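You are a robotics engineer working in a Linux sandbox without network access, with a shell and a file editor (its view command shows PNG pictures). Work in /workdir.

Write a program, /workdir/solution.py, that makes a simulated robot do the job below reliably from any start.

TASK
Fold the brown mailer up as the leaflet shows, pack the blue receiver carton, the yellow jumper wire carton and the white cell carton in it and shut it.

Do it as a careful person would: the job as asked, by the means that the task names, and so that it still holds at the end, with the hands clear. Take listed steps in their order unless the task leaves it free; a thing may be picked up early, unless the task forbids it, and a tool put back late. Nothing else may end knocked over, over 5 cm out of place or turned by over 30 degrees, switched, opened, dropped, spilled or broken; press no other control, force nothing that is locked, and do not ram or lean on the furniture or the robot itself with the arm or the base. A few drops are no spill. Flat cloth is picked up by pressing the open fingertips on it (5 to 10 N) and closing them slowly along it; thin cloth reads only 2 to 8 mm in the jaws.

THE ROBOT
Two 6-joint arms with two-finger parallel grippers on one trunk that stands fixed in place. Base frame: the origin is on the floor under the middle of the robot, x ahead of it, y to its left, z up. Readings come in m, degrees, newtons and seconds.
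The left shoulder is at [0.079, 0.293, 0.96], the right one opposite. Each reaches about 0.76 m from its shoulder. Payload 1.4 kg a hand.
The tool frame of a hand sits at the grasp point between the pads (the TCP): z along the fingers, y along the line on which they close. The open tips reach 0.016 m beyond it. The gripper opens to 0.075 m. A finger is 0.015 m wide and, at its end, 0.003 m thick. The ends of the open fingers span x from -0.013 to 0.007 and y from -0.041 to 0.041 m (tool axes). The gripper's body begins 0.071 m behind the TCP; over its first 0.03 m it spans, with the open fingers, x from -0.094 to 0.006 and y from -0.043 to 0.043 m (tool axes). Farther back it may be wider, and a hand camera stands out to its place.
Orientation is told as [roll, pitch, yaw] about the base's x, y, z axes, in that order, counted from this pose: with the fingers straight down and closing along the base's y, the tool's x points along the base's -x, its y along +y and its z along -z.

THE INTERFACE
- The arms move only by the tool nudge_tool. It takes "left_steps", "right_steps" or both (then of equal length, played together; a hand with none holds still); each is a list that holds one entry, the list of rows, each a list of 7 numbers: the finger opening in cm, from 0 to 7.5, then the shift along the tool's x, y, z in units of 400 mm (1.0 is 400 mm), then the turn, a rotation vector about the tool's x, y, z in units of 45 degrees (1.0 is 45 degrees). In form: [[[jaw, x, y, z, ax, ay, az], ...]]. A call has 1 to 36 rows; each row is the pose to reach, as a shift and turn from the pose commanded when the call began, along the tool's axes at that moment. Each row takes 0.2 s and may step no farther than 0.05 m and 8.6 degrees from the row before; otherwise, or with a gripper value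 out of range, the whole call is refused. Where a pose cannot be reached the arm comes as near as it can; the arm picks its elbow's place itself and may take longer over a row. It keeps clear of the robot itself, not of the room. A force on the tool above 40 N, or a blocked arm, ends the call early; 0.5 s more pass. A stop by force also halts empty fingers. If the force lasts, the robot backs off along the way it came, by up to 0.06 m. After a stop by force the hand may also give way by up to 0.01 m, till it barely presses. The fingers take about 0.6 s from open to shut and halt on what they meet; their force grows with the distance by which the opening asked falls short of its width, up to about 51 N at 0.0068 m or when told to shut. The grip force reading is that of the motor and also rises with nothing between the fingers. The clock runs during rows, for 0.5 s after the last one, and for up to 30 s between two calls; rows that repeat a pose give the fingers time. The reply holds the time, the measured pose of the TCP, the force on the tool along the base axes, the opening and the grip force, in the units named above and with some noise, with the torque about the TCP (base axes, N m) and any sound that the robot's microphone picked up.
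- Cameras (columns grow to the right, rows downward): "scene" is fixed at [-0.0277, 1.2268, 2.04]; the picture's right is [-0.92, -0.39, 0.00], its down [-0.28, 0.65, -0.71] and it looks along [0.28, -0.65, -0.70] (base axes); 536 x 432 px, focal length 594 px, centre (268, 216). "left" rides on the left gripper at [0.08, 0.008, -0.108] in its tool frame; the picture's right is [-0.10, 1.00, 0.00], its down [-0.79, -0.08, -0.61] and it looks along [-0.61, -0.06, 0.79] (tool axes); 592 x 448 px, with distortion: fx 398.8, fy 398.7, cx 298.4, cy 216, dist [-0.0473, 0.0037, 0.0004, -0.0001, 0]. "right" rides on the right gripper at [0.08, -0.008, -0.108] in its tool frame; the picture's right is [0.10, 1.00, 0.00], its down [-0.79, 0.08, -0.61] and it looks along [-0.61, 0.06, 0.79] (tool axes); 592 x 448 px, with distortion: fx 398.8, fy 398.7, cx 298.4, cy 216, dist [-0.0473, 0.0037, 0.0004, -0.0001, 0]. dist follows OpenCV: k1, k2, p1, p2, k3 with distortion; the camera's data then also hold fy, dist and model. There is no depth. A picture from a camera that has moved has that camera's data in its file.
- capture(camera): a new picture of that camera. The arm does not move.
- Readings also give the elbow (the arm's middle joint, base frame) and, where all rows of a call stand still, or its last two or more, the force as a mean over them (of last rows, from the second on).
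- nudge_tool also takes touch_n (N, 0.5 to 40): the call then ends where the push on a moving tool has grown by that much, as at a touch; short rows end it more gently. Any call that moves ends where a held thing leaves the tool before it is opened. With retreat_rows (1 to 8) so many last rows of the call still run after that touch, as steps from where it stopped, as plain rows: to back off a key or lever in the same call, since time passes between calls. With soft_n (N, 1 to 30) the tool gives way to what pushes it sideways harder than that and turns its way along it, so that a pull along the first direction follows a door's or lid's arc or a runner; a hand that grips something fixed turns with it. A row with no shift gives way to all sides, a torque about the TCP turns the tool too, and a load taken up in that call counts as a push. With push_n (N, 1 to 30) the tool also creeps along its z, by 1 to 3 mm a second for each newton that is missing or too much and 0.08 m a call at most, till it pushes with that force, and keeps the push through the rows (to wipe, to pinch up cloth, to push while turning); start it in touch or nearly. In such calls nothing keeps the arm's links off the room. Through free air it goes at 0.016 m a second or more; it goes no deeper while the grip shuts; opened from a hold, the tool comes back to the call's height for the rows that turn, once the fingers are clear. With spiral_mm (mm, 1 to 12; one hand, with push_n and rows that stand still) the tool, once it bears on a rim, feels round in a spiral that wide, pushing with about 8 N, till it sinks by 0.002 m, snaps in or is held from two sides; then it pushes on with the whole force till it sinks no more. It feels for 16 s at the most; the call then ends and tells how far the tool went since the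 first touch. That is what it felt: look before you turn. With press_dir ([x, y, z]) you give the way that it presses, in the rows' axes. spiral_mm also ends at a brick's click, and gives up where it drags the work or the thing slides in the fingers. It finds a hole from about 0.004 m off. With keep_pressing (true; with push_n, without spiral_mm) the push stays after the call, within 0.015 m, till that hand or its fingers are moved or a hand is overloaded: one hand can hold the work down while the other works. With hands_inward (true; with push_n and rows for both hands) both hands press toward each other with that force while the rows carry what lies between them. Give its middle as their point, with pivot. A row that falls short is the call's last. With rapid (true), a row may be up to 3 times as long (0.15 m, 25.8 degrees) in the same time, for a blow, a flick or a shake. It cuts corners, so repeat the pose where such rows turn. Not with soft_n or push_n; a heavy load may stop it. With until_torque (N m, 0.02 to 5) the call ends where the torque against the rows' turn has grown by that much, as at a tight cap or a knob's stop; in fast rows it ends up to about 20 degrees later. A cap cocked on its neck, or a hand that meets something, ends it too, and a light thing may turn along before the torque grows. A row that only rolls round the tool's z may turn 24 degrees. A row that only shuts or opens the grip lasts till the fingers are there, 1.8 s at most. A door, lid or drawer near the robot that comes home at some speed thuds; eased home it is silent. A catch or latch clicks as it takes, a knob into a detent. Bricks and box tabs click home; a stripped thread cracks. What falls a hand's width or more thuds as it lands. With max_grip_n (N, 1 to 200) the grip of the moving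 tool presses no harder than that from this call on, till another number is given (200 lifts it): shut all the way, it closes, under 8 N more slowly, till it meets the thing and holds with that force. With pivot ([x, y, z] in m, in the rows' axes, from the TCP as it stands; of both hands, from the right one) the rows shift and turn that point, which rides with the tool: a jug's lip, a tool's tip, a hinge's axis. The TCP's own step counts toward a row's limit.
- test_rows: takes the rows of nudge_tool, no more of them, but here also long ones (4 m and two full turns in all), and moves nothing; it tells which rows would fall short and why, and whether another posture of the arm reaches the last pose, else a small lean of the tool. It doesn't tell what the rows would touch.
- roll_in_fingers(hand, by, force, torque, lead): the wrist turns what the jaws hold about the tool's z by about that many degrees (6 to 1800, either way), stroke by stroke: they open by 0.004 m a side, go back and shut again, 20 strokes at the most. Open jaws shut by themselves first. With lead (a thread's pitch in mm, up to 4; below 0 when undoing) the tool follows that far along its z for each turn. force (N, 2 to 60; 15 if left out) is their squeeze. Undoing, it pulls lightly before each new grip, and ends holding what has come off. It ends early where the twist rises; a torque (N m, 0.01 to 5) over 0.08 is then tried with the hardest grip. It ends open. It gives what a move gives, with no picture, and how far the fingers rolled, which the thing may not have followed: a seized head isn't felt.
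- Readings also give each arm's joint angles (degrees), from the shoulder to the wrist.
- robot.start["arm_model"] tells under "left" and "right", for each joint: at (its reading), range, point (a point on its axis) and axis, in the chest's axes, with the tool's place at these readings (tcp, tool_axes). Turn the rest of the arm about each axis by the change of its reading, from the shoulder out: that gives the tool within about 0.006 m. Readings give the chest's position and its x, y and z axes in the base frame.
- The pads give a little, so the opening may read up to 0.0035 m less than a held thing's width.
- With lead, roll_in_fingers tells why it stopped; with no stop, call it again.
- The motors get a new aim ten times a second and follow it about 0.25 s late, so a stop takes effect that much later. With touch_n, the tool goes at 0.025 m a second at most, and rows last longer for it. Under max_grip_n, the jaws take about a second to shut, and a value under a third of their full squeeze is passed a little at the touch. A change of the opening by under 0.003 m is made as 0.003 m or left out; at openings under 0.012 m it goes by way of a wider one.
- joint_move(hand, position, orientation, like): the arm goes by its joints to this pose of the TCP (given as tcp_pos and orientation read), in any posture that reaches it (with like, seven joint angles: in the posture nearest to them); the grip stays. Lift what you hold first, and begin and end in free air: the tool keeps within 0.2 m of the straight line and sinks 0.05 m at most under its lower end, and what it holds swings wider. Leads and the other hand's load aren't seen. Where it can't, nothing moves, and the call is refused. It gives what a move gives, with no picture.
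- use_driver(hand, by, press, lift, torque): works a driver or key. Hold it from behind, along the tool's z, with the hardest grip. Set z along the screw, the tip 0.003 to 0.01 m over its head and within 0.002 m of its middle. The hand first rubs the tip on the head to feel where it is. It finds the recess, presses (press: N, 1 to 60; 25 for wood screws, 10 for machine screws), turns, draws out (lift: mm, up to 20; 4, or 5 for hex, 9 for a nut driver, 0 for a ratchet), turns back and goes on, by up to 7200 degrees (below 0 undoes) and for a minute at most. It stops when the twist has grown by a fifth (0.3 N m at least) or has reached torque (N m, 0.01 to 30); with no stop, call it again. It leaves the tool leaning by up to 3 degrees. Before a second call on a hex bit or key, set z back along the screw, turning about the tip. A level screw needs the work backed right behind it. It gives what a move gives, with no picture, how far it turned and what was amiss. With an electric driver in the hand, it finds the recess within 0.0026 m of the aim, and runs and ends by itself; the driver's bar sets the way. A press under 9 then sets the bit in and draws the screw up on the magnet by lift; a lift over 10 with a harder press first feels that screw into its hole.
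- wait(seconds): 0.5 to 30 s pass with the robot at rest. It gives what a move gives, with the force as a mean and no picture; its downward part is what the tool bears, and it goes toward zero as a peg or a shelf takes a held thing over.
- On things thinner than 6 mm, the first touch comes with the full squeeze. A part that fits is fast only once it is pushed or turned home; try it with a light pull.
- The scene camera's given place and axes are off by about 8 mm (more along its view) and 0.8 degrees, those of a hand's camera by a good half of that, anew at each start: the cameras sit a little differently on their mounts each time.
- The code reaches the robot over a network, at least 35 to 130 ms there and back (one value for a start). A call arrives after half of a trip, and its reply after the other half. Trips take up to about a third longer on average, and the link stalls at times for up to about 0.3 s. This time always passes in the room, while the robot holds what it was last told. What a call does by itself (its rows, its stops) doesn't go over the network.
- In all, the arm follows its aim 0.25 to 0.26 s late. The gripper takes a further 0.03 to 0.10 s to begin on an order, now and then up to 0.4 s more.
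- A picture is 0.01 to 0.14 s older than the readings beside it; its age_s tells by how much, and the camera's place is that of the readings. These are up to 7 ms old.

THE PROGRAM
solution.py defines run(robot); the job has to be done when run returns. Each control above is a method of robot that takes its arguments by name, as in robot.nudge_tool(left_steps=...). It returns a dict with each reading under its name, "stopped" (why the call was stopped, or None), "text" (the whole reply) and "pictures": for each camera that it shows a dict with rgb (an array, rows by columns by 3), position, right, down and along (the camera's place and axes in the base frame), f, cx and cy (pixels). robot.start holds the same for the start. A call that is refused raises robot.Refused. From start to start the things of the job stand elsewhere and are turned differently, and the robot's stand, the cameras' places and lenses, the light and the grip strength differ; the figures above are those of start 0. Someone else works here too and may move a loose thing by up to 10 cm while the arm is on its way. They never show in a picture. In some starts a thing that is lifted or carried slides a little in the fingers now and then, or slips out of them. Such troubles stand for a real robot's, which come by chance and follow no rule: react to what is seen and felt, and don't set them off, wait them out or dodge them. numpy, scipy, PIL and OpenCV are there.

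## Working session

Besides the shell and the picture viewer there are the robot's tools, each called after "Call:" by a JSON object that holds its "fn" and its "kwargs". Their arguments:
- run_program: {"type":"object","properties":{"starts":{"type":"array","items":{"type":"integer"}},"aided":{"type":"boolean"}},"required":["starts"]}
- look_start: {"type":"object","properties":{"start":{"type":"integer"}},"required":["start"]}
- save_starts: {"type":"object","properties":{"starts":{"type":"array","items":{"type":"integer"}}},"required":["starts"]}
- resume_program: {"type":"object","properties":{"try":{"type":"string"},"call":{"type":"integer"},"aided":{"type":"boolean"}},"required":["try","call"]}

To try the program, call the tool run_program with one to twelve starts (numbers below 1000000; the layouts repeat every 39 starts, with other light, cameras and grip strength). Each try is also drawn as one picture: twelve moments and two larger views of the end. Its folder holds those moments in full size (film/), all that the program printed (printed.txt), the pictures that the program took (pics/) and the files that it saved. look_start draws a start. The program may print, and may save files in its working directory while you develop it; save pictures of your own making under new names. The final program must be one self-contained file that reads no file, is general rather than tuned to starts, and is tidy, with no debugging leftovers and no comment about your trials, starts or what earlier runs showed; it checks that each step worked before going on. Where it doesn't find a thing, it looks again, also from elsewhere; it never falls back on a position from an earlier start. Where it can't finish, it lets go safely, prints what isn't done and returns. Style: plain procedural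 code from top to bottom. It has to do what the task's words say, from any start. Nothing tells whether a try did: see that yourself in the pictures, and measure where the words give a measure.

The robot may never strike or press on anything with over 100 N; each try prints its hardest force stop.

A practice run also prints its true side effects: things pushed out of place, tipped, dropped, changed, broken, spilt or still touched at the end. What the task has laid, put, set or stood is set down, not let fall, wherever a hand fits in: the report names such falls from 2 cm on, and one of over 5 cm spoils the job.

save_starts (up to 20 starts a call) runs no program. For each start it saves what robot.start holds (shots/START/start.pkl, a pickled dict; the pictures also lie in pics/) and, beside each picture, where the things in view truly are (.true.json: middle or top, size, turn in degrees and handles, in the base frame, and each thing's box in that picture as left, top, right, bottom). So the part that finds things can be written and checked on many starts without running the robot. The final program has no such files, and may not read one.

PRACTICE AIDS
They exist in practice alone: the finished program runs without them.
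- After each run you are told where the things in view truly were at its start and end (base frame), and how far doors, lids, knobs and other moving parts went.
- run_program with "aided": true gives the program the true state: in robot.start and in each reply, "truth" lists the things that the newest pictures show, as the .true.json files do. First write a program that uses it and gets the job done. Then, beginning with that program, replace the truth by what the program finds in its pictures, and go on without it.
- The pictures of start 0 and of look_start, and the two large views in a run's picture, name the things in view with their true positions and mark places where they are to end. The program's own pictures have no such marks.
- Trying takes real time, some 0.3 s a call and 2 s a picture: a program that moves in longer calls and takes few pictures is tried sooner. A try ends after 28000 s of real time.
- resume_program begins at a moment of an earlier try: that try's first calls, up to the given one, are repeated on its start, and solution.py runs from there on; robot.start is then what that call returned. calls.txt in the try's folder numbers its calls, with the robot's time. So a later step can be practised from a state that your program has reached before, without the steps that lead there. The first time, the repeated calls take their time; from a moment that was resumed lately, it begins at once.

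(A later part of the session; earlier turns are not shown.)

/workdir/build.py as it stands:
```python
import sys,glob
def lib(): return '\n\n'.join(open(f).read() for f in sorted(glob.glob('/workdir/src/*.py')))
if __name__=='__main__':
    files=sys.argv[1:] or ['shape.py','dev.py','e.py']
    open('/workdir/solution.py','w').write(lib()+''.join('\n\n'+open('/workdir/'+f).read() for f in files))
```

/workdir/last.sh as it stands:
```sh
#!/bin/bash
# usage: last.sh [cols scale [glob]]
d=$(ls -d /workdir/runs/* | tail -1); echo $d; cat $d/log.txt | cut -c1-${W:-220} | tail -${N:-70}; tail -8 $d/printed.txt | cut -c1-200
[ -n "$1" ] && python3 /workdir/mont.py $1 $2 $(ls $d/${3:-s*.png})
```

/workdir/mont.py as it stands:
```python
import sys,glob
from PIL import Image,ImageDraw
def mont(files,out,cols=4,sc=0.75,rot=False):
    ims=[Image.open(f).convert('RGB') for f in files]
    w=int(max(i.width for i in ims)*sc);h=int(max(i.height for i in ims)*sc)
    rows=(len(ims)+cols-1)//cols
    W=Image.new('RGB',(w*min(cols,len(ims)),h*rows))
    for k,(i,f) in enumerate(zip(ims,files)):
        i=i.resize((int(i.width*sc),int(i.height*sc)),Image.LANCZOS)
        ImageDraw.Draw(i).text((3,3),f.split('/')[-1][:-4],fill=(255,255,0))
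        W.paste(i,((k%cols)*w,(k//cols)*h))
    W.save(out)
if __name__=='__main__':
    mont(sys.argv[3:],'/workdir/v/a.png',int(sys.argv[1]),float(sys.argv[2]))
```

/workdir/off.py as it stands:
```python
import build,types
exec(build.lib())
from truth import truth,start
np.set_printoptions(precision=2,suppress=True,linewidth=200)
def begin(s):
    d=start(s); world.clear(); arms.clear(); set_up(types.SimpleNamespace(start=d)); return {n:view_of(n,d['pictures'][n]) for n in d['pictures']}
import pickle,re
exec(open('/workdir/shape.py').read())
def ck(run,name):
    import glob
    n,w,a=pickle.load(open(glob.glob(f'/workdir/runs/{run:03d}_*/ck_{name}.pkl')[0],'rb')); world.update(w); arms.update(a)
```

Call:
{"fn": "resume_program", "kwargs": {"try": "007_start2", "call": 28, "aided": true}}

```text
start 2: the program crashed; ended at 81 s after 16 calls; force stops 0; side effects: spares box is still touched; picture: runs/024_start2/film.png
truly, at the start (base frame, m): brown mailer middle [0.432, 0.118, 0.741], turned -93.0 degrees; blue receiver carton middle [0.301, -0.089, 0.748], turned 82.0 degrees; brown mailer inside top [0.436, 0.118, 0.743], turned -93.0 degrees; yellow jumper wire carton middle [0.376, -0.183, 0.748], turned 23.0 degrees; white cell carton middle [0.542, -0.108, 0.749], turned 130.0 degrees; brown mailer front wall middle [0.347, 0.122, 0.741], turned to 0.0 degrees (shut 90.0, open 0.0); brown mailer right inner wall middle [0.423, -0.073, 0.741], turned to 0.0 degrees (shut 90.0, open 0.0); brown mailer left front ear middle [0.354, 0.233, 0.741], turned to -0.0 degrees (shut 90.0, open 0.0); brown mailer right front ear middle [0.343, 0.011, 0.741], turned to -0.0 degrees (shut 90.0, open 0.0); brown mailer right wall top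 middle [0.424, -0.039, 0.741], turned to 0.0 degrees (shut 90.0, open 0.0); brown mailer left outer wall middle [0.438, 0.24, 0.741], turned to -0.0 degrees (shut 90.0, open 0.0); brown mailer right outer wall middle [0.426, -0.004, 0.741], turned to -0.0 degrees (shut 90.0, open 0.0); brown mailer left wall top middle [0.44, 0.275, 0.741], turned to 0.0 degrees (shut 90.0, open 0.0); brown mailer back wall middle [0.518, 0.114, 0.741], turned to -0.0 degrees (shut 90.0, open 0.0); brown mailer left inner wall middle [0.442, 0.309, 0.741], turned to 0.0 degrees (shut 90.0, open 0.0); brown mailer right back ear middle [0.511, 0.003, 0.741], turned to 0.0 degrees (shut 90.0, open 0.0)
truly, at the end (base frame, m): brown mailer middle [0.422, 0.141, 0.742], turned -43.0 degrees; blue receiver carton middle [0.301, -0.089, 0.748], turned 82.0 degrees; brown mailer inside top [0.425, 0.144, 0.743], turned -43.0 degrees; brown mailer front wall middle [0.364, 0.079, 0.742], turned to 0.2 degrees (shut 90.0, open 0.0); brown mailer tuck flap middle [0.592, 0.324, 0.742], turned to 0.0 degrees (shut 90.0, open 0.0); brown mailer lid middle [0.538, 0.265, 0.742], turned to 0.0 degrees (shut 90.0, open 0.0); brown mailer left front ear middle [0.283, 0.156, 0.742], turned to 0.4 degrees (shut 90.0, open 0.0); brown mailer right front ear middle [0.446, 0.004, 0.742], turned to 0.2 degrees (shut 90.0, open 0.0); brown mailer left lid wing middle [0.463, 0.335, 0.742], turned to 0.2 degrees (shut 90.0, open 0.0); brown mailer left outer wall middle [0.332, 0.225, 0.742], turned to 0.2 degrees (shut 90.0, open 0.0); brown mailer back wall middle [0.48, 0.204, 0.742], turned to -0.0 degrees (shut 90.0, open 0.0); brown mailer right outer wall middle [0.511, 0.058, 0.742], turned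 to 0.0 degrees (shut 90.0, open 0.0); brown mailer left wall top middle [0.307, 0.249, 0.742], turned to -0.0 degrees (shut 90.0, open 0.0); brown mailer right wall top middle [0.537, 0.034, 0.742], turned to -0.0 degrees (shut 90.0, open 0.0); brown mailer left back ear middle [0.398, 0.279, 0.742], turned to 0.1 degrees (shut 90.0, open 0.0); brown mailer right back ear middle [0.561, 0.127, 0.742], turned to 0.1 degrees (shut 90.0, open 0.0)
truly, parts that move: brown mailer front wall turns from 90 (shut) to 0 (open) degrees: 0 at the start, 0 to 0.2 on the way, 0.2 at the end; brown mailer right inner wall turns from 90 (shut) to 0 (open) degrees: 0 at the start, 0 to 0 on the way, -0 at the end; brown mailer left front ear turns from 90 (shut) to 0 (open) degrees: -0 at the start, -0 to 0.4 on the way, 0.4 at the end; brown mailer right front ear turns from 90 (shut) to 0 (open) degrees: -0 at the start, -0 to 0.2 on the way, 0.2 at the end; brown mailer right wall top turns from 90 (shut) to 0 (open) degrees: 0 at the start, 0 to 0 on the way, -0 at the end; brown mailer left outer wall turns from 90 (shut) to 0 (open) degrees: -0 at the start, -0 to 0.2 on the way, 0.2 at the end; brown mailer right outer wall turns from 90 (shut) to 0 (open) degrees: -0 at the start, -0 to -0 on the way, 0 at the end; brown mailer left wall top turns from 90 (shut) to 0 (open) degrees: 0 at the start, 0 to 0 on the way, -0 at the end
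Traceback (most recent call last):
  File "solution.py", line 826, in run
    hold_down('right',bench,(0,0.035),52,-10)
    ~~~~~~~~~^^^^^^^^^^^^^^^^^^^^^^^^^^^^^^^^
  File "solution.py", line 628, in hold_down
    go(hand, at(0.005), (at(0.004), -16 * Z), speed=0.04, rest=2)
    ~~^^^^^^^^^^^^^^^^^^^^^^^^^^^^^^^^^^^^^^^^^^^^^^^^^^^^^^^^^^^
  File "solution.py", line 492, in go
    return move({hand: list(poses)}, speed, jaw, rest)
  File "solution.py", line 799, in move
    if not ok and not o: raise Unfinished('stopped')
                         ^^^^^^^^^^^^^^^^^^^^^^^^^^^
<run_path>.Unfinished: stopped
```

```bash
cd /workdir; ./last.sh 3 0.75
```

```text
/workdir/runs/024_start2
l at [382.8 230.8 744.1] goal [376.3 228.  744. ] dq [-0.1  0.4  2.   3.1  1.2 -1.2] F [7.6, -0.1, 1.9]
r at [422.9  68.2 741.9] goal [443.7  72.  744. ] dq [-0.1  3.9 -0.5 -2.7  4.4  0.2] F [-8.9, -7.9, 10.7]
stroke  | [0.411, 0.141, 0.741] -64.0 t0
l at [376.5 221.4 745.4] goal [365.8 212.6 744. ] dq [1.3 0.6 2.2 2.6 1.3 0.8] F [7.2, 3.7, 3.4]
r at [429.9  65.7 741.7] goal [454.2  67.4 744. ] dq [-1.1  3.9 -0.8 -2.6  5.2 -1.6] F [-10.2, -5.9, 9.7]
stroke  | [0.422, 0.141, 0.742] -43.0 t0
[[ 0.7466  0.6653  0.      0.4148]
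 [-0.6653  0.7466  0.      0.1475]
 [ 0.      0.      1.      0.74  ]
 [ 0.      0.      0.      1.    ]]
CK A 40
  ! 44 stopped in row 10 (right hand): the arm was blocked; the commanded pose is now the measured one stops so far: 1 / stopped in row 10 (right hand): the arm was blocked; the commanded pose is now the measured one
    go(hand, at(0.005), (at(0.004), -16 * Z), speed=0.04, rest=2)
    ~~^^^^^^^^^^^^^^^^^^^^^^^^^^^^^^^^^^^^^^^^^^^^^^^^^^^^^^^^^^^
  File "solution.py", line 492, in go
    return move({hand: list(poses)}, speed, jaw, rest)
  File "solution.py", line 799, in move
    if not ok and not o: raise Unfinished('stopped')
                         ^^^^^^^^^^^^^^^^^^^^^^^^^^^
<run_path>.Unfinished: stopped
```

View /workdir/v/a.png

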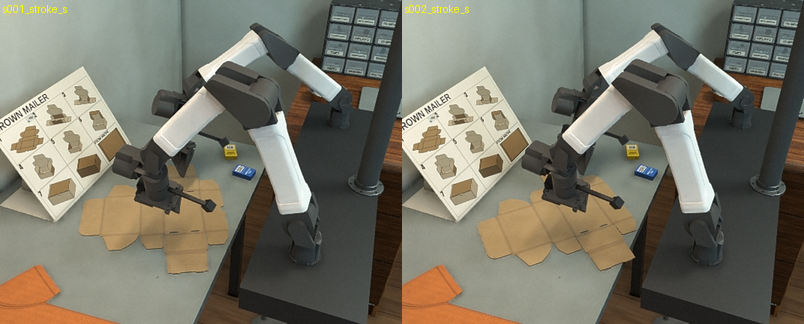

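```bash
cd /workdir && ls && wc -l src/*.py dev.py e.py shape.py build.py off.py
```

```text
__pycache__
build.py
dev.py
e.py
fit0.pkl
fit0.py
fit1.py
fitcol.py
fitcol2.py
geo.py
gview.py
kin.py
last.sh
lib0.py
mont.py
mot.py
o1.py
off.py
pics
runs
shape.py
shots
solution.py
src
start0
summ.py
tab.pkl
tops.py
truth.py
v
vis0.py
  285 src/a_core.py
  194 src/b_vision.py
  102 src/c_calib.py
   95 src/d_fold.py
   68 dev.py
   21 e.py
   52 shape.py
    5 build.py
   11 off.py
  833 total
```

```bash
cd /workdir && cat src/a_core.py
```

```text
import numpy as np
import cv2
from scipy.ndimage import map_coordinates
from scipy.optimize import least_squares
from scipy.spatial.transform import Rotation

HANDS = ("left", "right")
SIDE = {"left": -1, "right": 1}
TABLE = 0.740
BOARD = 0.003
TIP = np.array([0.0, 0.0, 0.016])
DOWN = np.diag([-1.0, 1.0, -1.0])
JOINTS = [0, 1, 3, 4, 5, 6]
STIFFNESS = np.array([80.0, 80.0, 80.0, 10.0, 10.0, 10.0])
X, Y, Z = np.eye(3)

world = {}
arms = {}


class Unfinished(Exception):
    """A step that could not be done."""


# ---------------------------------------------------------------- geometry

def turn(vector):
    """The rotation matrix of a rotation vector."""
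    return cv2.Rodrigues(np.asarray(vector, float))[0]


def spin(axis, degrees):
    return turn(np.asarray(axis, float) * np.radians(degrees))


def turn_of(matrix):
    return Rotation.from_matrix(matrix).as_rotvec()


def unit(vector):
    vector = np.asarray(vector, float)
    return vector / np.linalg.norm(vector, axis=-1, keepdims=True)


def frame(axes=np.eye(3), origin=(0, 0, 0)):
    result = np.eye(4)
    result[:3, :3] = axes
    result[:3, 3] = origin
    return result


def place(pose, points):
    return np.asarray(points, float) @ pose[:3, :3].T + pose[:3, 3]


def flat_frame(x, y, angle, z=TABLE):
    return frame(turn(Z * angle), (x, y, z))


def heading(pose):
    return np.arctan2(pose[1, 0], pose[0, 0])


def wrap(angle):
    return (angle + np.pi) % (2 * np.pi) - np.pi


def blend(a, b, share):
    step = turn_of(b[:3, :3] @ a[:3, :3].T)
    return frame(turn(step * share) @ a[:3, :3], a[:3, 3] + share * (b[:3, 3] - a[:3, 3]))


def gap(a, b):
    """Distance in m and angle in degrees between two poses."""
    return (np.linalg.norm(a[:3, 3] - b[:3, 3]),
            np.degrees(np.linalg.norm(turn_of(a[:3, :3] @ b[:3, :3].T))))


def shifted(pose, step):
    return frame(pose[:3, :3], pose[:3, 3] + step)


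# -------------------------------------------------------------- kinematics

def forward(hand, q, jacobian=False):
    """The pose of the fingertips at the joint angles q."""
    arm = arms[hand]
    axes, origin = np.eye(3), np.zeros(3)
    points, lines = np.empty((6, 3)), np.empty((6, 3))
    for i in range(6):
        point, line = arm["point"][i], arm["axis"][i]
        points[i], lines[i] = axes @ point + origin, axes @ line
        axes = axes @ turn(line * (q[i] - arm["at"][i]))
        origin = points[i] - axes @ point
    pose = frame(axes, origin) @ arm["home"]
    if jacobian:
        return pose, np.vstack([np.cross(lines, pose[:3, 3] - points).T, lines.T])
    return pose


def inverse(hand, pose, q):
    """Joint angles near q for a pose of the fingertips, and by how much they miss it."""
    low, high = arms[hand]["range"].T
    weight = np.array([1, 1, 1, 0.1, 0.1, 0.1])
    q = np.array(q, float)
    for _ in range(40):
        now, jacobian = forward(hand, q, True)
        error = weight * np.r_[pose[:3, 3] - now[:3, 3], turn_of(pose[:3, :3] @ now[:3, :3].T)]
        if np.linalg.norm(error) < 1e-5:
            break
        jacobian = jacobian * weight[:, None]
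        push = jacobian.T @ error
        jacobian[:, ((q <= low) & (push < 0)) | ((q >= high) & (push > 0))] = 0
        step = jacobian.T @ np.linalg.solve(jacobian @ jacobian.T + 1e-5 * np.eye(6), error)
        if np.abs(step).max() < 1e-6:
            break
        q = np.clip(q + step * min(1, 0.3 / np.abs(step).max()), low, high)
    return q, np.linalg.norm(error)


def read_pose(hand):
    reply = world["reply"]
    axes = Rotation.from_euler("xyz", reply[hand + "_orientation"], degrees=True).as_matrix() @ DOWN
    return frame(axes, reply[hand + "_tcp_pos"] + axes @ TIP)


def read_joints(hand):
    q = np.radians(np.array(world["reply"][hand + "_joint angles"])[JOINTS])
    return inverse(hand, read_pose(hand), q)[0]


def true_pose(hand):
    """Where the fingertips are, by the readings and the calibration."""
    return forward(hand, read_joints(hand) + arms[hand]["offset"])


def set_up(robot):
    world.update(robot=robot, reply=robot.start)
    chest = np.array([0.0, 0.0, round(robot.start["chest position"][2], 3)])
    for hand in HANDS:
        model = robot.start["arm_model"][hand]
        axes = Rotation.from_matrix(np.array(model["tool_axes"]).T).as_matrix()
        arms[hand] = arm = {
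            "at": np.radians(np.array(model["at"])[JOINTS]),
            "range": np.radians(np.array(model["range"])[JOINTS]),
            "point": np.array(model["point"])[JOINTS] + chest,
            "axis": unit(np.array(model["axis"])[JOINTS]),
            "home": frame(axes, model["tcp"] + chest + axes @ TIP),
            "offset": np.zeros(6),
            "friction": np.radians([0.35, 1.3, 1.0, 1.3, 1.1, 1.0]),
            "sag": np.zeros(6),
            "lead": np.zeros(6),
            "force": np.zeros(3),
            "jaw": 0.075,
            "mount": camera_mount(hand),
            "lags": [],
        }
        arm["q"] = read_joints(hand)
        arm["goal"] = arm["sent"] = forward(hand, arm["q"])


def camera_mount(hand):
    """The nominal pose of a hand's camera in the frame of the fingertips."""
    side = SIDE[hand]
    right, along = unit([0.1 * side, 1.0, 0.0]), unit([-0.6094, 0.0609 * side, 0.7905])
    axes = Rotation.from_matrix(np.array([right, np.cross(along, right), along]).T).as_matrix()
    return frame(axes, np.array([0.08, -0.008 * side, -0.108]) - TIP)


# ------------------------------------------------------------------ motion

def send(aims, **options):
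    """Plays lists of (commanded pose, opening), one for each moving hand."""
    count = max(len(rows) for rows in aims.values())
    aims = {hand: rows + rows[-1:] * (count - len(rows)) for hand, rows in aims.items()}
    to_tcp = frame(origin=-TIP)
    for first in range(0, count, 36):
        steps = {}
        for hand, rows in aims.items():
            back = np.linalg.inv(arms[hand]["sent"] @ to_tcp)
            steps[hand + "_steps"] = [[]]
            for pose, jaw in rows[first:first + 36]:
                step = back @ pose @ to_tcp
                row = np.r_[100 * jaw, step[:3, 3] / 0.4, turn_of(step[:3, :3]) / np.radians(45)]
                steps[hand + "_steps"][0].append(row.tolist())
                arms[hand]["sent"], arms[hand]["jaw"] = pose, jaw
        world["reply"] = world["robot"].nudge_tool(**steps, **options)
        if world["reply"]["stopped"]:
            return False
    return True


def command(hand):
    """The pose to ask for, so that the soft joints come to rest at their goal and bear the wanted force."""
    arm = arms[hand]
    low, high = arm["range"].T
    strain = forward(hand, arm["q"], True)[1][:3].T @ arm["force"] / STIFFNESS
    q = arm["q"] - arm["offset"] + arm["lead"] + arm["sag"] + strain
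    return forward(hand, np.clip(q, low + 0.002, high - 0.002))


def plan(hand, stops, speed, jaw):
    """Rows through poses or (pose, force) pairs, with a lead on each joint that makes up for its friction."""
    arm = arms[hand]
    rows = []
    for stop in stops:
        pose, force = stop if isinstance(stop, tuple) else (stop, np.zeros(3))
        begin, before = arm["goal"], arm.get("force", np.zeros(3))
        distance, angle = gap(begin, pose)
        count = int(np.ceil(max(1, distance / (0.2 * speed) - 0.01, angle / 5.5, np.linalg.norm(force - before) / 3)))
        for share in np.arange(1, count + 1) / count:
            q = inverse(hand, blend(begin, pose, share), arm["q"])[0]
            limit = np.maximum(arm["friction"], np.abs(arm["lead"]))
            arm["lead"] = np.clip(arm["lead"] + 8 * (q - arm["q"]), -limit, limit)
            if np.abs(q - arm["q"]).max() > 1e-3:
                arm["lead"] = np.clip(arm["lead"], -arm["friction"], arm["friction"])
            arm["q"], arm["force"] = q, before + share * (force - before)
            rows.append((command(hand), jaw))
        arm["goal"] = pose
    return rows


def within_steps(aims):
    """Splits rows, for all hands alike, wherever one would step too far."""
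    count = max(len(rows) for rows in aims.values())
    result = {hand: [] for hand in aims}
    last = {hand: arms[hand]["sent"] for hand in aims}
    for i in range(count):
        now = {hand: rows[min(i, len(rows) - 1)] for hand, rows in aims.items()}
        parts = max(int(np.ceil((np.array(gap(last[hand], now[hand][0])) / (0.045, 8.0)).max())) for hand in aims)
        parts = max(parts, 1)
        for hand, (pose, jaw) in now.items():
            result[hand] += [(blend(last[hand], pose, (k + 1) / parts), jaw) for k in range(parts)]
            last[hand] = pose
    return result


def move(paths, speed=0.15, jaw=None, rest=0, **options):
    """Takes the fingertips of one hand or both through lists of poses."""
    aims = {}
    for hand, poses in paths.items():
        opening = jaw.get(hand) if isinstance(jaw, dict) else jaw
        rows = plan(hand, poses, speed, arms[hand]["jaw"] if opening is None else opening)
        aims[hand] = rows
    aims = {hand: rows + rows[-1:] * rest for hand, rows in within_steps(aims).items()}
    return send(aims, **options)


def settle(*hands, within=0.0012):
    """Corrects what friction has left of a move through free air."""
    for _ in range(4):
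        aims = {}
        for hand in hands:
            arm = arms[hand]
            if gap(true_pose(hand), forward(hand, arm["q"]))[0] < within:
                continue
            error = arm["q"] - arm["offset"] - read_joints(hand)
            held = (arm["lead"] + error) * np.sign(error)
            fresh = np.sign(error) * np.maximum(held, 0.85 * arm["friction"])
            arm["lead"] = np.where(np.abs(error) > np.radians(0.1), fresh, arm["lead"] * 0.8)
            aims[hand] = [(command(hand), arm["jaw"])]
        if not aims:
            return
        send({hand: rows + rows[-1:] * 2 for hand, rows in within_steps(aims).items()})


def reachable(hand, poses, margin=3.0):
    """Whether the arm can go straight through the poses and stay clear of its joints' limits."""
    arm = arms[hand]
    q, begin = arm["q"], arm["goal"]
    low, high = arm["range"].T
    for pose in poses:
        for share in (0.25, 0.5, 0.75, 1.0):
            q, miss = inverse(hand, blend(begin, pose, share), q)
            if miss > 1e-4:
                return False
        if np.minimum(q - low, high - q).min() < np.radians(margin):
            return False
        begin = pose
    return True


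def tool(position, yaw=0.0, pitch=0.0, roll=0.0):
    """A pose of the fingertips: straight down, then rolled, pitched and turned."""
    return frame(spin(Z, yaw) @ spin(Y, pitch) @ spin(X, roll) @ DOWN, position)
```

```bash
cd /workdir && cat src/b_vision.py src/c_calib.py
```

```text
# ----------------------------------------------------------------- cameras

def take(name):
    """A picture with its lens and, for a hand's camera, the joint angles that go with it."""
    data = world["robot"].capture(camera=name)["pictures"][name]
    return view_of(name, data)


def view_of(name, data):
    axes = Rotation.from_matrix(np.array([data["right"], data["down"], data["along"]]).T).as_matrix()
    view = {"name": name, "rgb": np.asarray(data["rgb"]), "pose": frame(axes, data["position"]),
            "focal": np.array([data["f"], data.get("fy", data["f"])]),
            "centre": np.array([data["cx"], data["cy"]]) - 0.5,
            "lens": np.array(data.get("dist", np.zeros(5)), float)}
    if name in HANDS:
        arm = arms[name]
        view["q"] = inverse(name, view["pose"] @ np.linalg.inv(camera_mount(name)), read_joints(name))[0]
        view["jaw"] = world["reply"][name + "_grip_width"]
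        view["pose"] = forward(name, view["q"] + arm["offset"]) @ arm["mount"]
    elif "scene" in world:
        view["pose"] = world["scene"]
    view["free"] = free_pixels(view)
    return view


def project(view, points, pose=None):
    pose = view["pose"] if pose is None else pose
    local = (np.asarray(points) - pose[:3, 3]) @ pose[:3, :3]
    depth = np.maximum(local[..., 2], 1e-3)
    x, y = local[..., 0] / depth, local[..., 1] / depth
    square = np.minimum(x * x + y * y, 2.0)
    k1, k2, p1, p2, k3 = view["lens"]
    gain = 1 + square * (k1 + square * (k2 + square * k3))
    bent = np.stack([x * gain + 2 * p1 * x * y + p2 * (square + 2 * x * x),
                     y * gain + 2 * p2 * x * y + p1 * (square + 2 * y * y)], -1)
    return bent * view["focal"] + view["centre"]


def sample(image, pixels, outside=np.nan, order=1):
    return map_coordinates(image, [pixels[..., 1], pixels[..., 0]], order=order, cval=outside)


FINGER = np.array([(0.0065, 0.0, 0.0), (0.0065, 0.0025, 0.0), (-0.006, 0.0, 0.0), (-0.006, 0.0025, 0.0),
                   (0.0065, 0.0, -0.075), (0.0065, 0.027, -0.072), (-0.075, 0.0, -0.062), (-0.075, 0.027, -0.062)])


def finger_corners(jaw):
    return [(FINGER + (0, jaw / 2, 0)) * (1, side, 1) for side in (-1, 1)]


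def free_pixels(view):
    """Zero where the camera's own gripper may be in the picture."""
    free = np.ones(view["rgb"].shape[:2], np.uint8)
    if view["name"] in HANDS:
        arm = arms[view["name"]]
        body = [(x, y, -0.072) for x in (0.004, -0.09) for y in (-0.06, 0.06)] + [(0.004, y, -0.1) for y in (-0.06, 0.06)]
        for corners in finger_corners(view["jaw"]) + [np.array(body)]:
            pixels = project(view, corners, arm["mount"]).clip(-2000, 2000)
            cv2.fillConvexPoly(free, cv2.convexHull(pixels.round().astype(np.int32)), 0)
        width = 7 if arm.get("calibrated") else 41
        free = cv2.erode(free, cv2.getStructuringElement(cv2.MORPH_ELLIPSE, (width, width)))
    return free


def top_view(view, image, xs, ys, z, pose=np.eye(4)):
    """An image as seen on a level grid; NaN where the camera doesn't see the grid."""
    gx, gy = np.meshgrid(xs, ys)
    pixels = project(view, place(pose, np.stack([gx, gy, np.full_like(gx, z)], -1)))
    return np.where(sample(view["free"], pixels, 0, 0) > 0, sample(image, pixels), np.nan)


def warmth(view, blur=0.8):
    """Log of red over blue: about 0.45 on card and 0 on the table."""
    rgb = cv2.GaussianBlur(view["rgb"].astype(np.float32), (0, 0), blur) + 4
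    return np.log(rgb[..., 0] / rgb[..., 2])


def card_votes(view):
    """+1 where the picture has the card's colour, -1 on plain grey, 0 where it can't tell."""
    rgb = cv2.GaussianBlur(view["rgb"].astype(np.float32), (0, 0), 1.0) + 4
    warm, red = np.log(rgb[..., 0] / rgb[..., 2]), np.log(rgb[..., 0] / rgb[..., 1])
    lit = rgb[..., 1] > 0.45 * np.percentile(rgb[..., 1], 80)
    card = (warm > 0.2) & (warm < 0.7) & (red > 0) & (red < 0.27)
    return np.where(lit, np.where(card, 1.0, -1.0), 0.0).astype(np.float32)


# --------------------------------------------------------------- the blank
# Its frame: the middle of the base's underside, x to the right wall, y to the lid.

HALF_OUTLINE = np.array([
    (10, -116.6), (87.3, -116.6), (87.3, -114.8), (111, -113.5), (135.6, -100), (135.6, -61), (132, -58),
    (90, -58), (90, -55.5), (153.9, -55.5), (153.9, -52.3), (220.3, -48.3), (220.3, 48.3), (153.9, 52.3),
    (153.9, 55.5), (90, 55.5), (90, 58), (132, 58), (135.6, 61), (135.6, 100), (111, 113.5), (87.3, 114.8),
    (80, 118), (90, 120), (101, 125.5), (111, 133), (122, 146), (133, 164), (133, 196), (81, 215.5),
    (81, 222), (76, 222), (76, 265), (71, 277), (60, 281.5), (0, 281.5)]) / 1000
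OUTLINE = np.vstack([HALF_OUTLINE, HALF_OUTLINE[::-1] * (-1, 1)])
SLOT = np.array([(82, 17), (82, 39), (86.5, 39), (86.5, 17)]) / 1000


def outline_marks():
    """Points along the blank's cut edges and slots, with their outward directions."""
    edges = list(zip(HALF_OUTLINE, HALF_OUTLINE[1:]))
    for slot in (SLOT, SLOT[::-1] * (1, -1)):
        edges += list(zip(slot, np.roll(slot, -1, 0)))
    points, outward = [], []
    for a, b in edges:
        length = np.linalg.norm(b - a)
        if length < 0.008 or 0.055 < abs(a[1]) < 0.059 and a[1] == b[1]:
            continue
        for along in np.arange(0.003, length - 0.0029, 0.005):
            for side in (1, -1):
                points.append(np.r_[(a + (b - a) * along / length) * (side, 1), BOARD])
                outward.append(np.array([(b[1] - a[1]) * side, a[0] - b[0], 0]) / length)
    return np.array(points), np.array(outward)


def search_blank(views):
    """The flat blank's rough pose and how well it fits, by matching its shape to the card's colour."""
    cell = 0.005
    xs, ys = np.arange(-0.15, 1.0, cell), np.arange(-0.5, 0.8, cell)
    votes = sum(np.nan_to_num(top_view(v, card_votes(v), xs, ys, TABLE + BOARD)) for v in views)
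    votes = np.clip(votes, -1, 1).astype(np.float32)
    half, best = 64, (-1, None)
    for angle in np.radians(np.arange(0, 360, 3)):
        shape = np.zeros((2 * half + 1,) * 2, np.uint8)
        corners = OUTLINE @ turn(Z * angle)[:2, :2].T / cell + half
        cv2.fillPoly(shape, [(corners * 16).round().astype(np.int32)], 1, shift=4)
        rim = cv2.dilate(shape, np.ones((9, 9), np.uint8)) - shape
        pattern = (0.5 * shape / shape.sum() - 0.5 * rim / rim.sum()).astype(np.float32)
        _, score, _, (i, j) = cv2.minMaxLoc(cv2.matchTemplate(votes, pattern, cv2.TM_CCORR))
        if score > best[0]:
            best = (score, flat_frame(xs[i + half], ys[j + half], angle))
    return best[1], best[0]


def find_edges(view, image, points, outward, reach, least, pose=None):
    """Seeks a fall of the image across each mark; gives the marks found, their pixels and directions."""
    pixels = project(view, points, pose)
    along = project(view, points + np.cross(Z, outward) * 1e-3, pose) - pixels
    across = unit(along[:, ::-1] * (1, -1) + 1e-9)
    across *= np.sign(((project(view, points + outward * 1e-3, pose) - pixels) * across).sum(1))[:, None]
    steps = np.arange(-reach - 1, reach + 1.01, 0.25)
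    line = pixels[:, None] + steps[:, None] * across[:, None]
    profile = sample(image, line)
    fall = np.nan_to_num(profile[:, :-8] - profile[:, 8:]) * sample(view["free"], line[:, 4:-4], 0, 0)
    index = fall.argmax(1)
    found = (fall.max(1) > least) & (index > 0) & (index < fall.shape[1] - 1)
    found &= sample(view["free"], pixels, 0, 0) > 0
    return found, (pixels + steps[4:-4][index][:, None] * across)[found], across[found]


def nudged(pose, change):
    return frame(turn(change[:3]) @ pose[:3, :3], pose[:3, 3] + change[3:])


def fit_camera(view, blank, reaches=(30, 18, 10, 5, 3, 2)):
    """Fits the camera's pose to the blank's edges; keeps the edges found in the view."""
    rgb = cv2.GaussianBlur(view["rgb"].astype(np.float32), (0, 0), 0.8)
    image = rgb[..., 0] - rgb[..., 2]
    marks, outward = outline_marks()
    points, outward = place(blank, marks), outward @ blank[:3, :3].T
    pose = view["pose"]
    for reach in reaches:
        found, pixels, across = find_edges(view, image, points, outward, reach, 12, pose)
        if found.sum() < 30:
            return False

        def misses(change):
            now = nudged(pose, change)
            prior = np.r_[turn_of(now[:3, :3] @ view["pose"][:3, :3].T) / 0.03, (now - view["pose"])[:3, 3] / 0.008]
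            return np.r_[((project(view, points[found], now) - pixels) * across).sum(1), prior * reach / 4]

        fit = least_squares(misses, np.zeros(6), loss="cauchy", f_scale=max(0.5, reach / 4))
        pose = nudged(pose, fit.x)
    good = np.abs(fit.fun[:-6]) < 1.2
    view.update(fitted=pose, marks=marks[found][good], pixels=pixels[good], across=across[good])
    seen = sample(view["free"], project(view, points, pose), 0, 0).sum()
    return good.sum() > max(40, 0.55 * seen)


def fingertip_pixels(views):
    """Where the two open fingers end in a hand's pictures."""
    grey = np.percentile([view["rgb"].astype(np.float32).mean(2) for view in views], 70, axis=0)
    mount = camera_mount(views[0]["name"])
    tips = []
    for corners in finger_corners(views[0]["jaw"]):
        u, v = project(views[0], corners[0], mount).round().astype(int)
        patch = cv2.resize(grey[v - 35:v + 55, u - 45:u + 45], None, fx=4, fy=4, interpolation=cv2.INTER_CUBIC)
        dark = patch < (np.percentile(patch[240:], 10) + np.median(patch[:80])) / 2
        _, labels, stats, _ = cv2.connectedComponentsWithStats(dark.astype(np.uint8))
        rows, columns = np.nonzero(labels == 1 + stats[1:, cv2.CC_STAT_AREA].argmax())
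        end = np.argsort(rows, kind="stable")[:600]
        tips.append((np.array([columns[end].mean(), rows[end].mean()]) + 0.5) / 4 - 0.5 + (u - 45, v - 35))
    return np.array(tips)
# ------------------------------------------------------------- calibration

def park_pose(hand):
    side = SIDE[hand]
    return tool((0.25, -0.36 * side, 0.93), yaw=15 * side)


def go(hand, *poses, speed=0.2, jaw=None, rest=0):
    return move({hand: list(poses)}, speed, jaw, rest)


def synchronise(hand):
    """Makes the pose that the arm is commanded to known, by a joint move to where it stands."""
    arm = arms[hand]
    q = read_joints(hand)
    pose = forward(hand, q)
    angles = Rotation.from_matrix(pose[:3, :3] @ DOWN).as_euler("xyz", degrees=True)
    world["reply"] = world["robot"].joint_move(hand=hand, position=place(pose, -TIP).tolist(),
                                               orientation=angles.tolist(),
                                               like=world["reply"][hand + "_joint angles"])
    arm.update(sent=pose, q=q + arm["offset"], lead=np.zeros(6))
    arm["goal"] = forward(hand, arm["q"])


def looking_pose(hand, target, distance, yaw, pitch, roll=0.0):
    """A pose from which the hand's camera has the target in the clear part of its picture."""
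    camera = tool((0, 0, 0), yaw, pitch, roll) @ arms[hand]["mount"]
    sight = camera[:3, :3] @ unit([0, -0.2, 1])
    return tool(target - distance * sight - camera[:3, 3], yaw, pitch, roll)


def bearing(hand, point):
    base = arms[hand]["point"][0]
    return np.degrees(np.arctan2(point[1] - base[1], point[0] - base[0]))


def survey(hand, blank):
    """Pictures of the flat blank from varied postures."""
    arm = arms[hand]
    target = place(blank, (0, 0.03, BOARD))
    views = []
    for yaw, pitch, roll, distance in ((0, 5, 0, 0.36), (-55, 0, 15, 0.26), (-25, -15, -15, 0.30),
                                       (10, 20, 0, 0.24), (30, -10, 15, 0.32), (65, 5, -10, 0.26)):
        for share in (1.0, 0.7, 0.4, 0.0):
            pose = looking_pose(hand, target, distance, bearing(hand, target) + share * yaw,
                                share * pitch - 12 * (1 - share), share * roll)
            if pose[2, 3] > TABLE + 0.04 and reachable(hand, [pose]):
                before = arm["q"]
                go(hand, pose, speed=0.2, jaw=0.075, rest=3)
                arm["lags"].append((np.sign(arm["lead"]) * (np.abs(arm["lead"]) > 0.9 * arm["friction"]),
                                    inverse(hand, arm["sent"], arm["q"])[0] - read_joints(hand)))
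                view = take(hand)
                if fit_camera(view, blank):
                    views.append(view)
                break
    return views


def learn_friction(hand):
    """Friction and sag of each joint, from how far it stayed behind its commands."""
    arm = arms[hand]
    ways, lags = np.array(arm["lags"]).transpose(1, 2, 0)
    for joint, (way, lag) in enumerate(zip(ways, lags)):
        terms = np.vstack([np.c_[way, np.ones(len(way))][way != 0], np.eye(2)])
        values = np.r_[lag[way != 0], arm["friction"][joint], arm["sag"][joint]]
        arm["friction"][joint], arm["sag"][joint] = np.linalg.lstsq(terms, values, rcond=None)[0]


def calibrate(views, blank):
    """Finds the joints' zero errors, the cameras' mounts and the blank's pose from pictures of it."""
    hands = [hand for hand in HANDS if any(view["name"] == hand for view in views)]
    own = {hand: [view for view in views if view["name"] == hand] for hand in hands}
    tips = {hand: fingertip_pixels(own[hand]) for hand in hands}
    tip_marks = np.array([(0.0047, side * (0.0375 + 0.0012), 0) for side in (-1, 1)])
    middle = np.array([0, 0.03, BOARD])

    def unpack(values):
        parts = dict(zip(hands, values[3:].reshape(-1, 12)))
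        moved = flat_frame(blank[0, 3] + values[0], blank[1, 3] + values[1], heading(blank) + values[2])
        return moved, {hand: (part[:6], nudged(camera_mount(hand), part[6:]), part) for hand, part in parts.items()}

    def misses(values):
        moved, parts = unpack(values)
        result = []
        for hand, (offset, mount, part) in parts.items():
            result += [part[:6] / 0.025, part[6:9] / 0.006, part[9:] / 0.003,
                       (project(own[hand][0], tip_marks, mount) - tips[hand]).ravel() / 0.5]
            for view in own[hand]:
                error = np.linalg.inv(moved) @ forward(hand, view["q"] + offset) @ mount @ view["sees"]
                result += [(place(error, middle) - middle) / 0.0008, turn_of(error[:3, :3]) / 0.005]
        return np.concatenate(result)

    for view in views:
        view.setdefault("sees", np.linalg.inv(view["fitted"]) @ blank)
    fit = least_squares(misses, np.zeros(3 + 12 * len(hands)), loss="soft_l1", f_scale=2.0, x_scale=0.01)
    moved, parts = unpack(fit.x)
    for hand, (offset, mount, _) in parts.items():
        arm = arms[hand]
        arm["q"] = arm["q"] - arm["offset"] + offset
        arm.update(offset=offset, mount=mount, calibrated=True, goal=forward(hand, arm["q"]))
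    world["calibration"] = np.sqrt(np.mean(fit.fun ** 2))
    return moved
```

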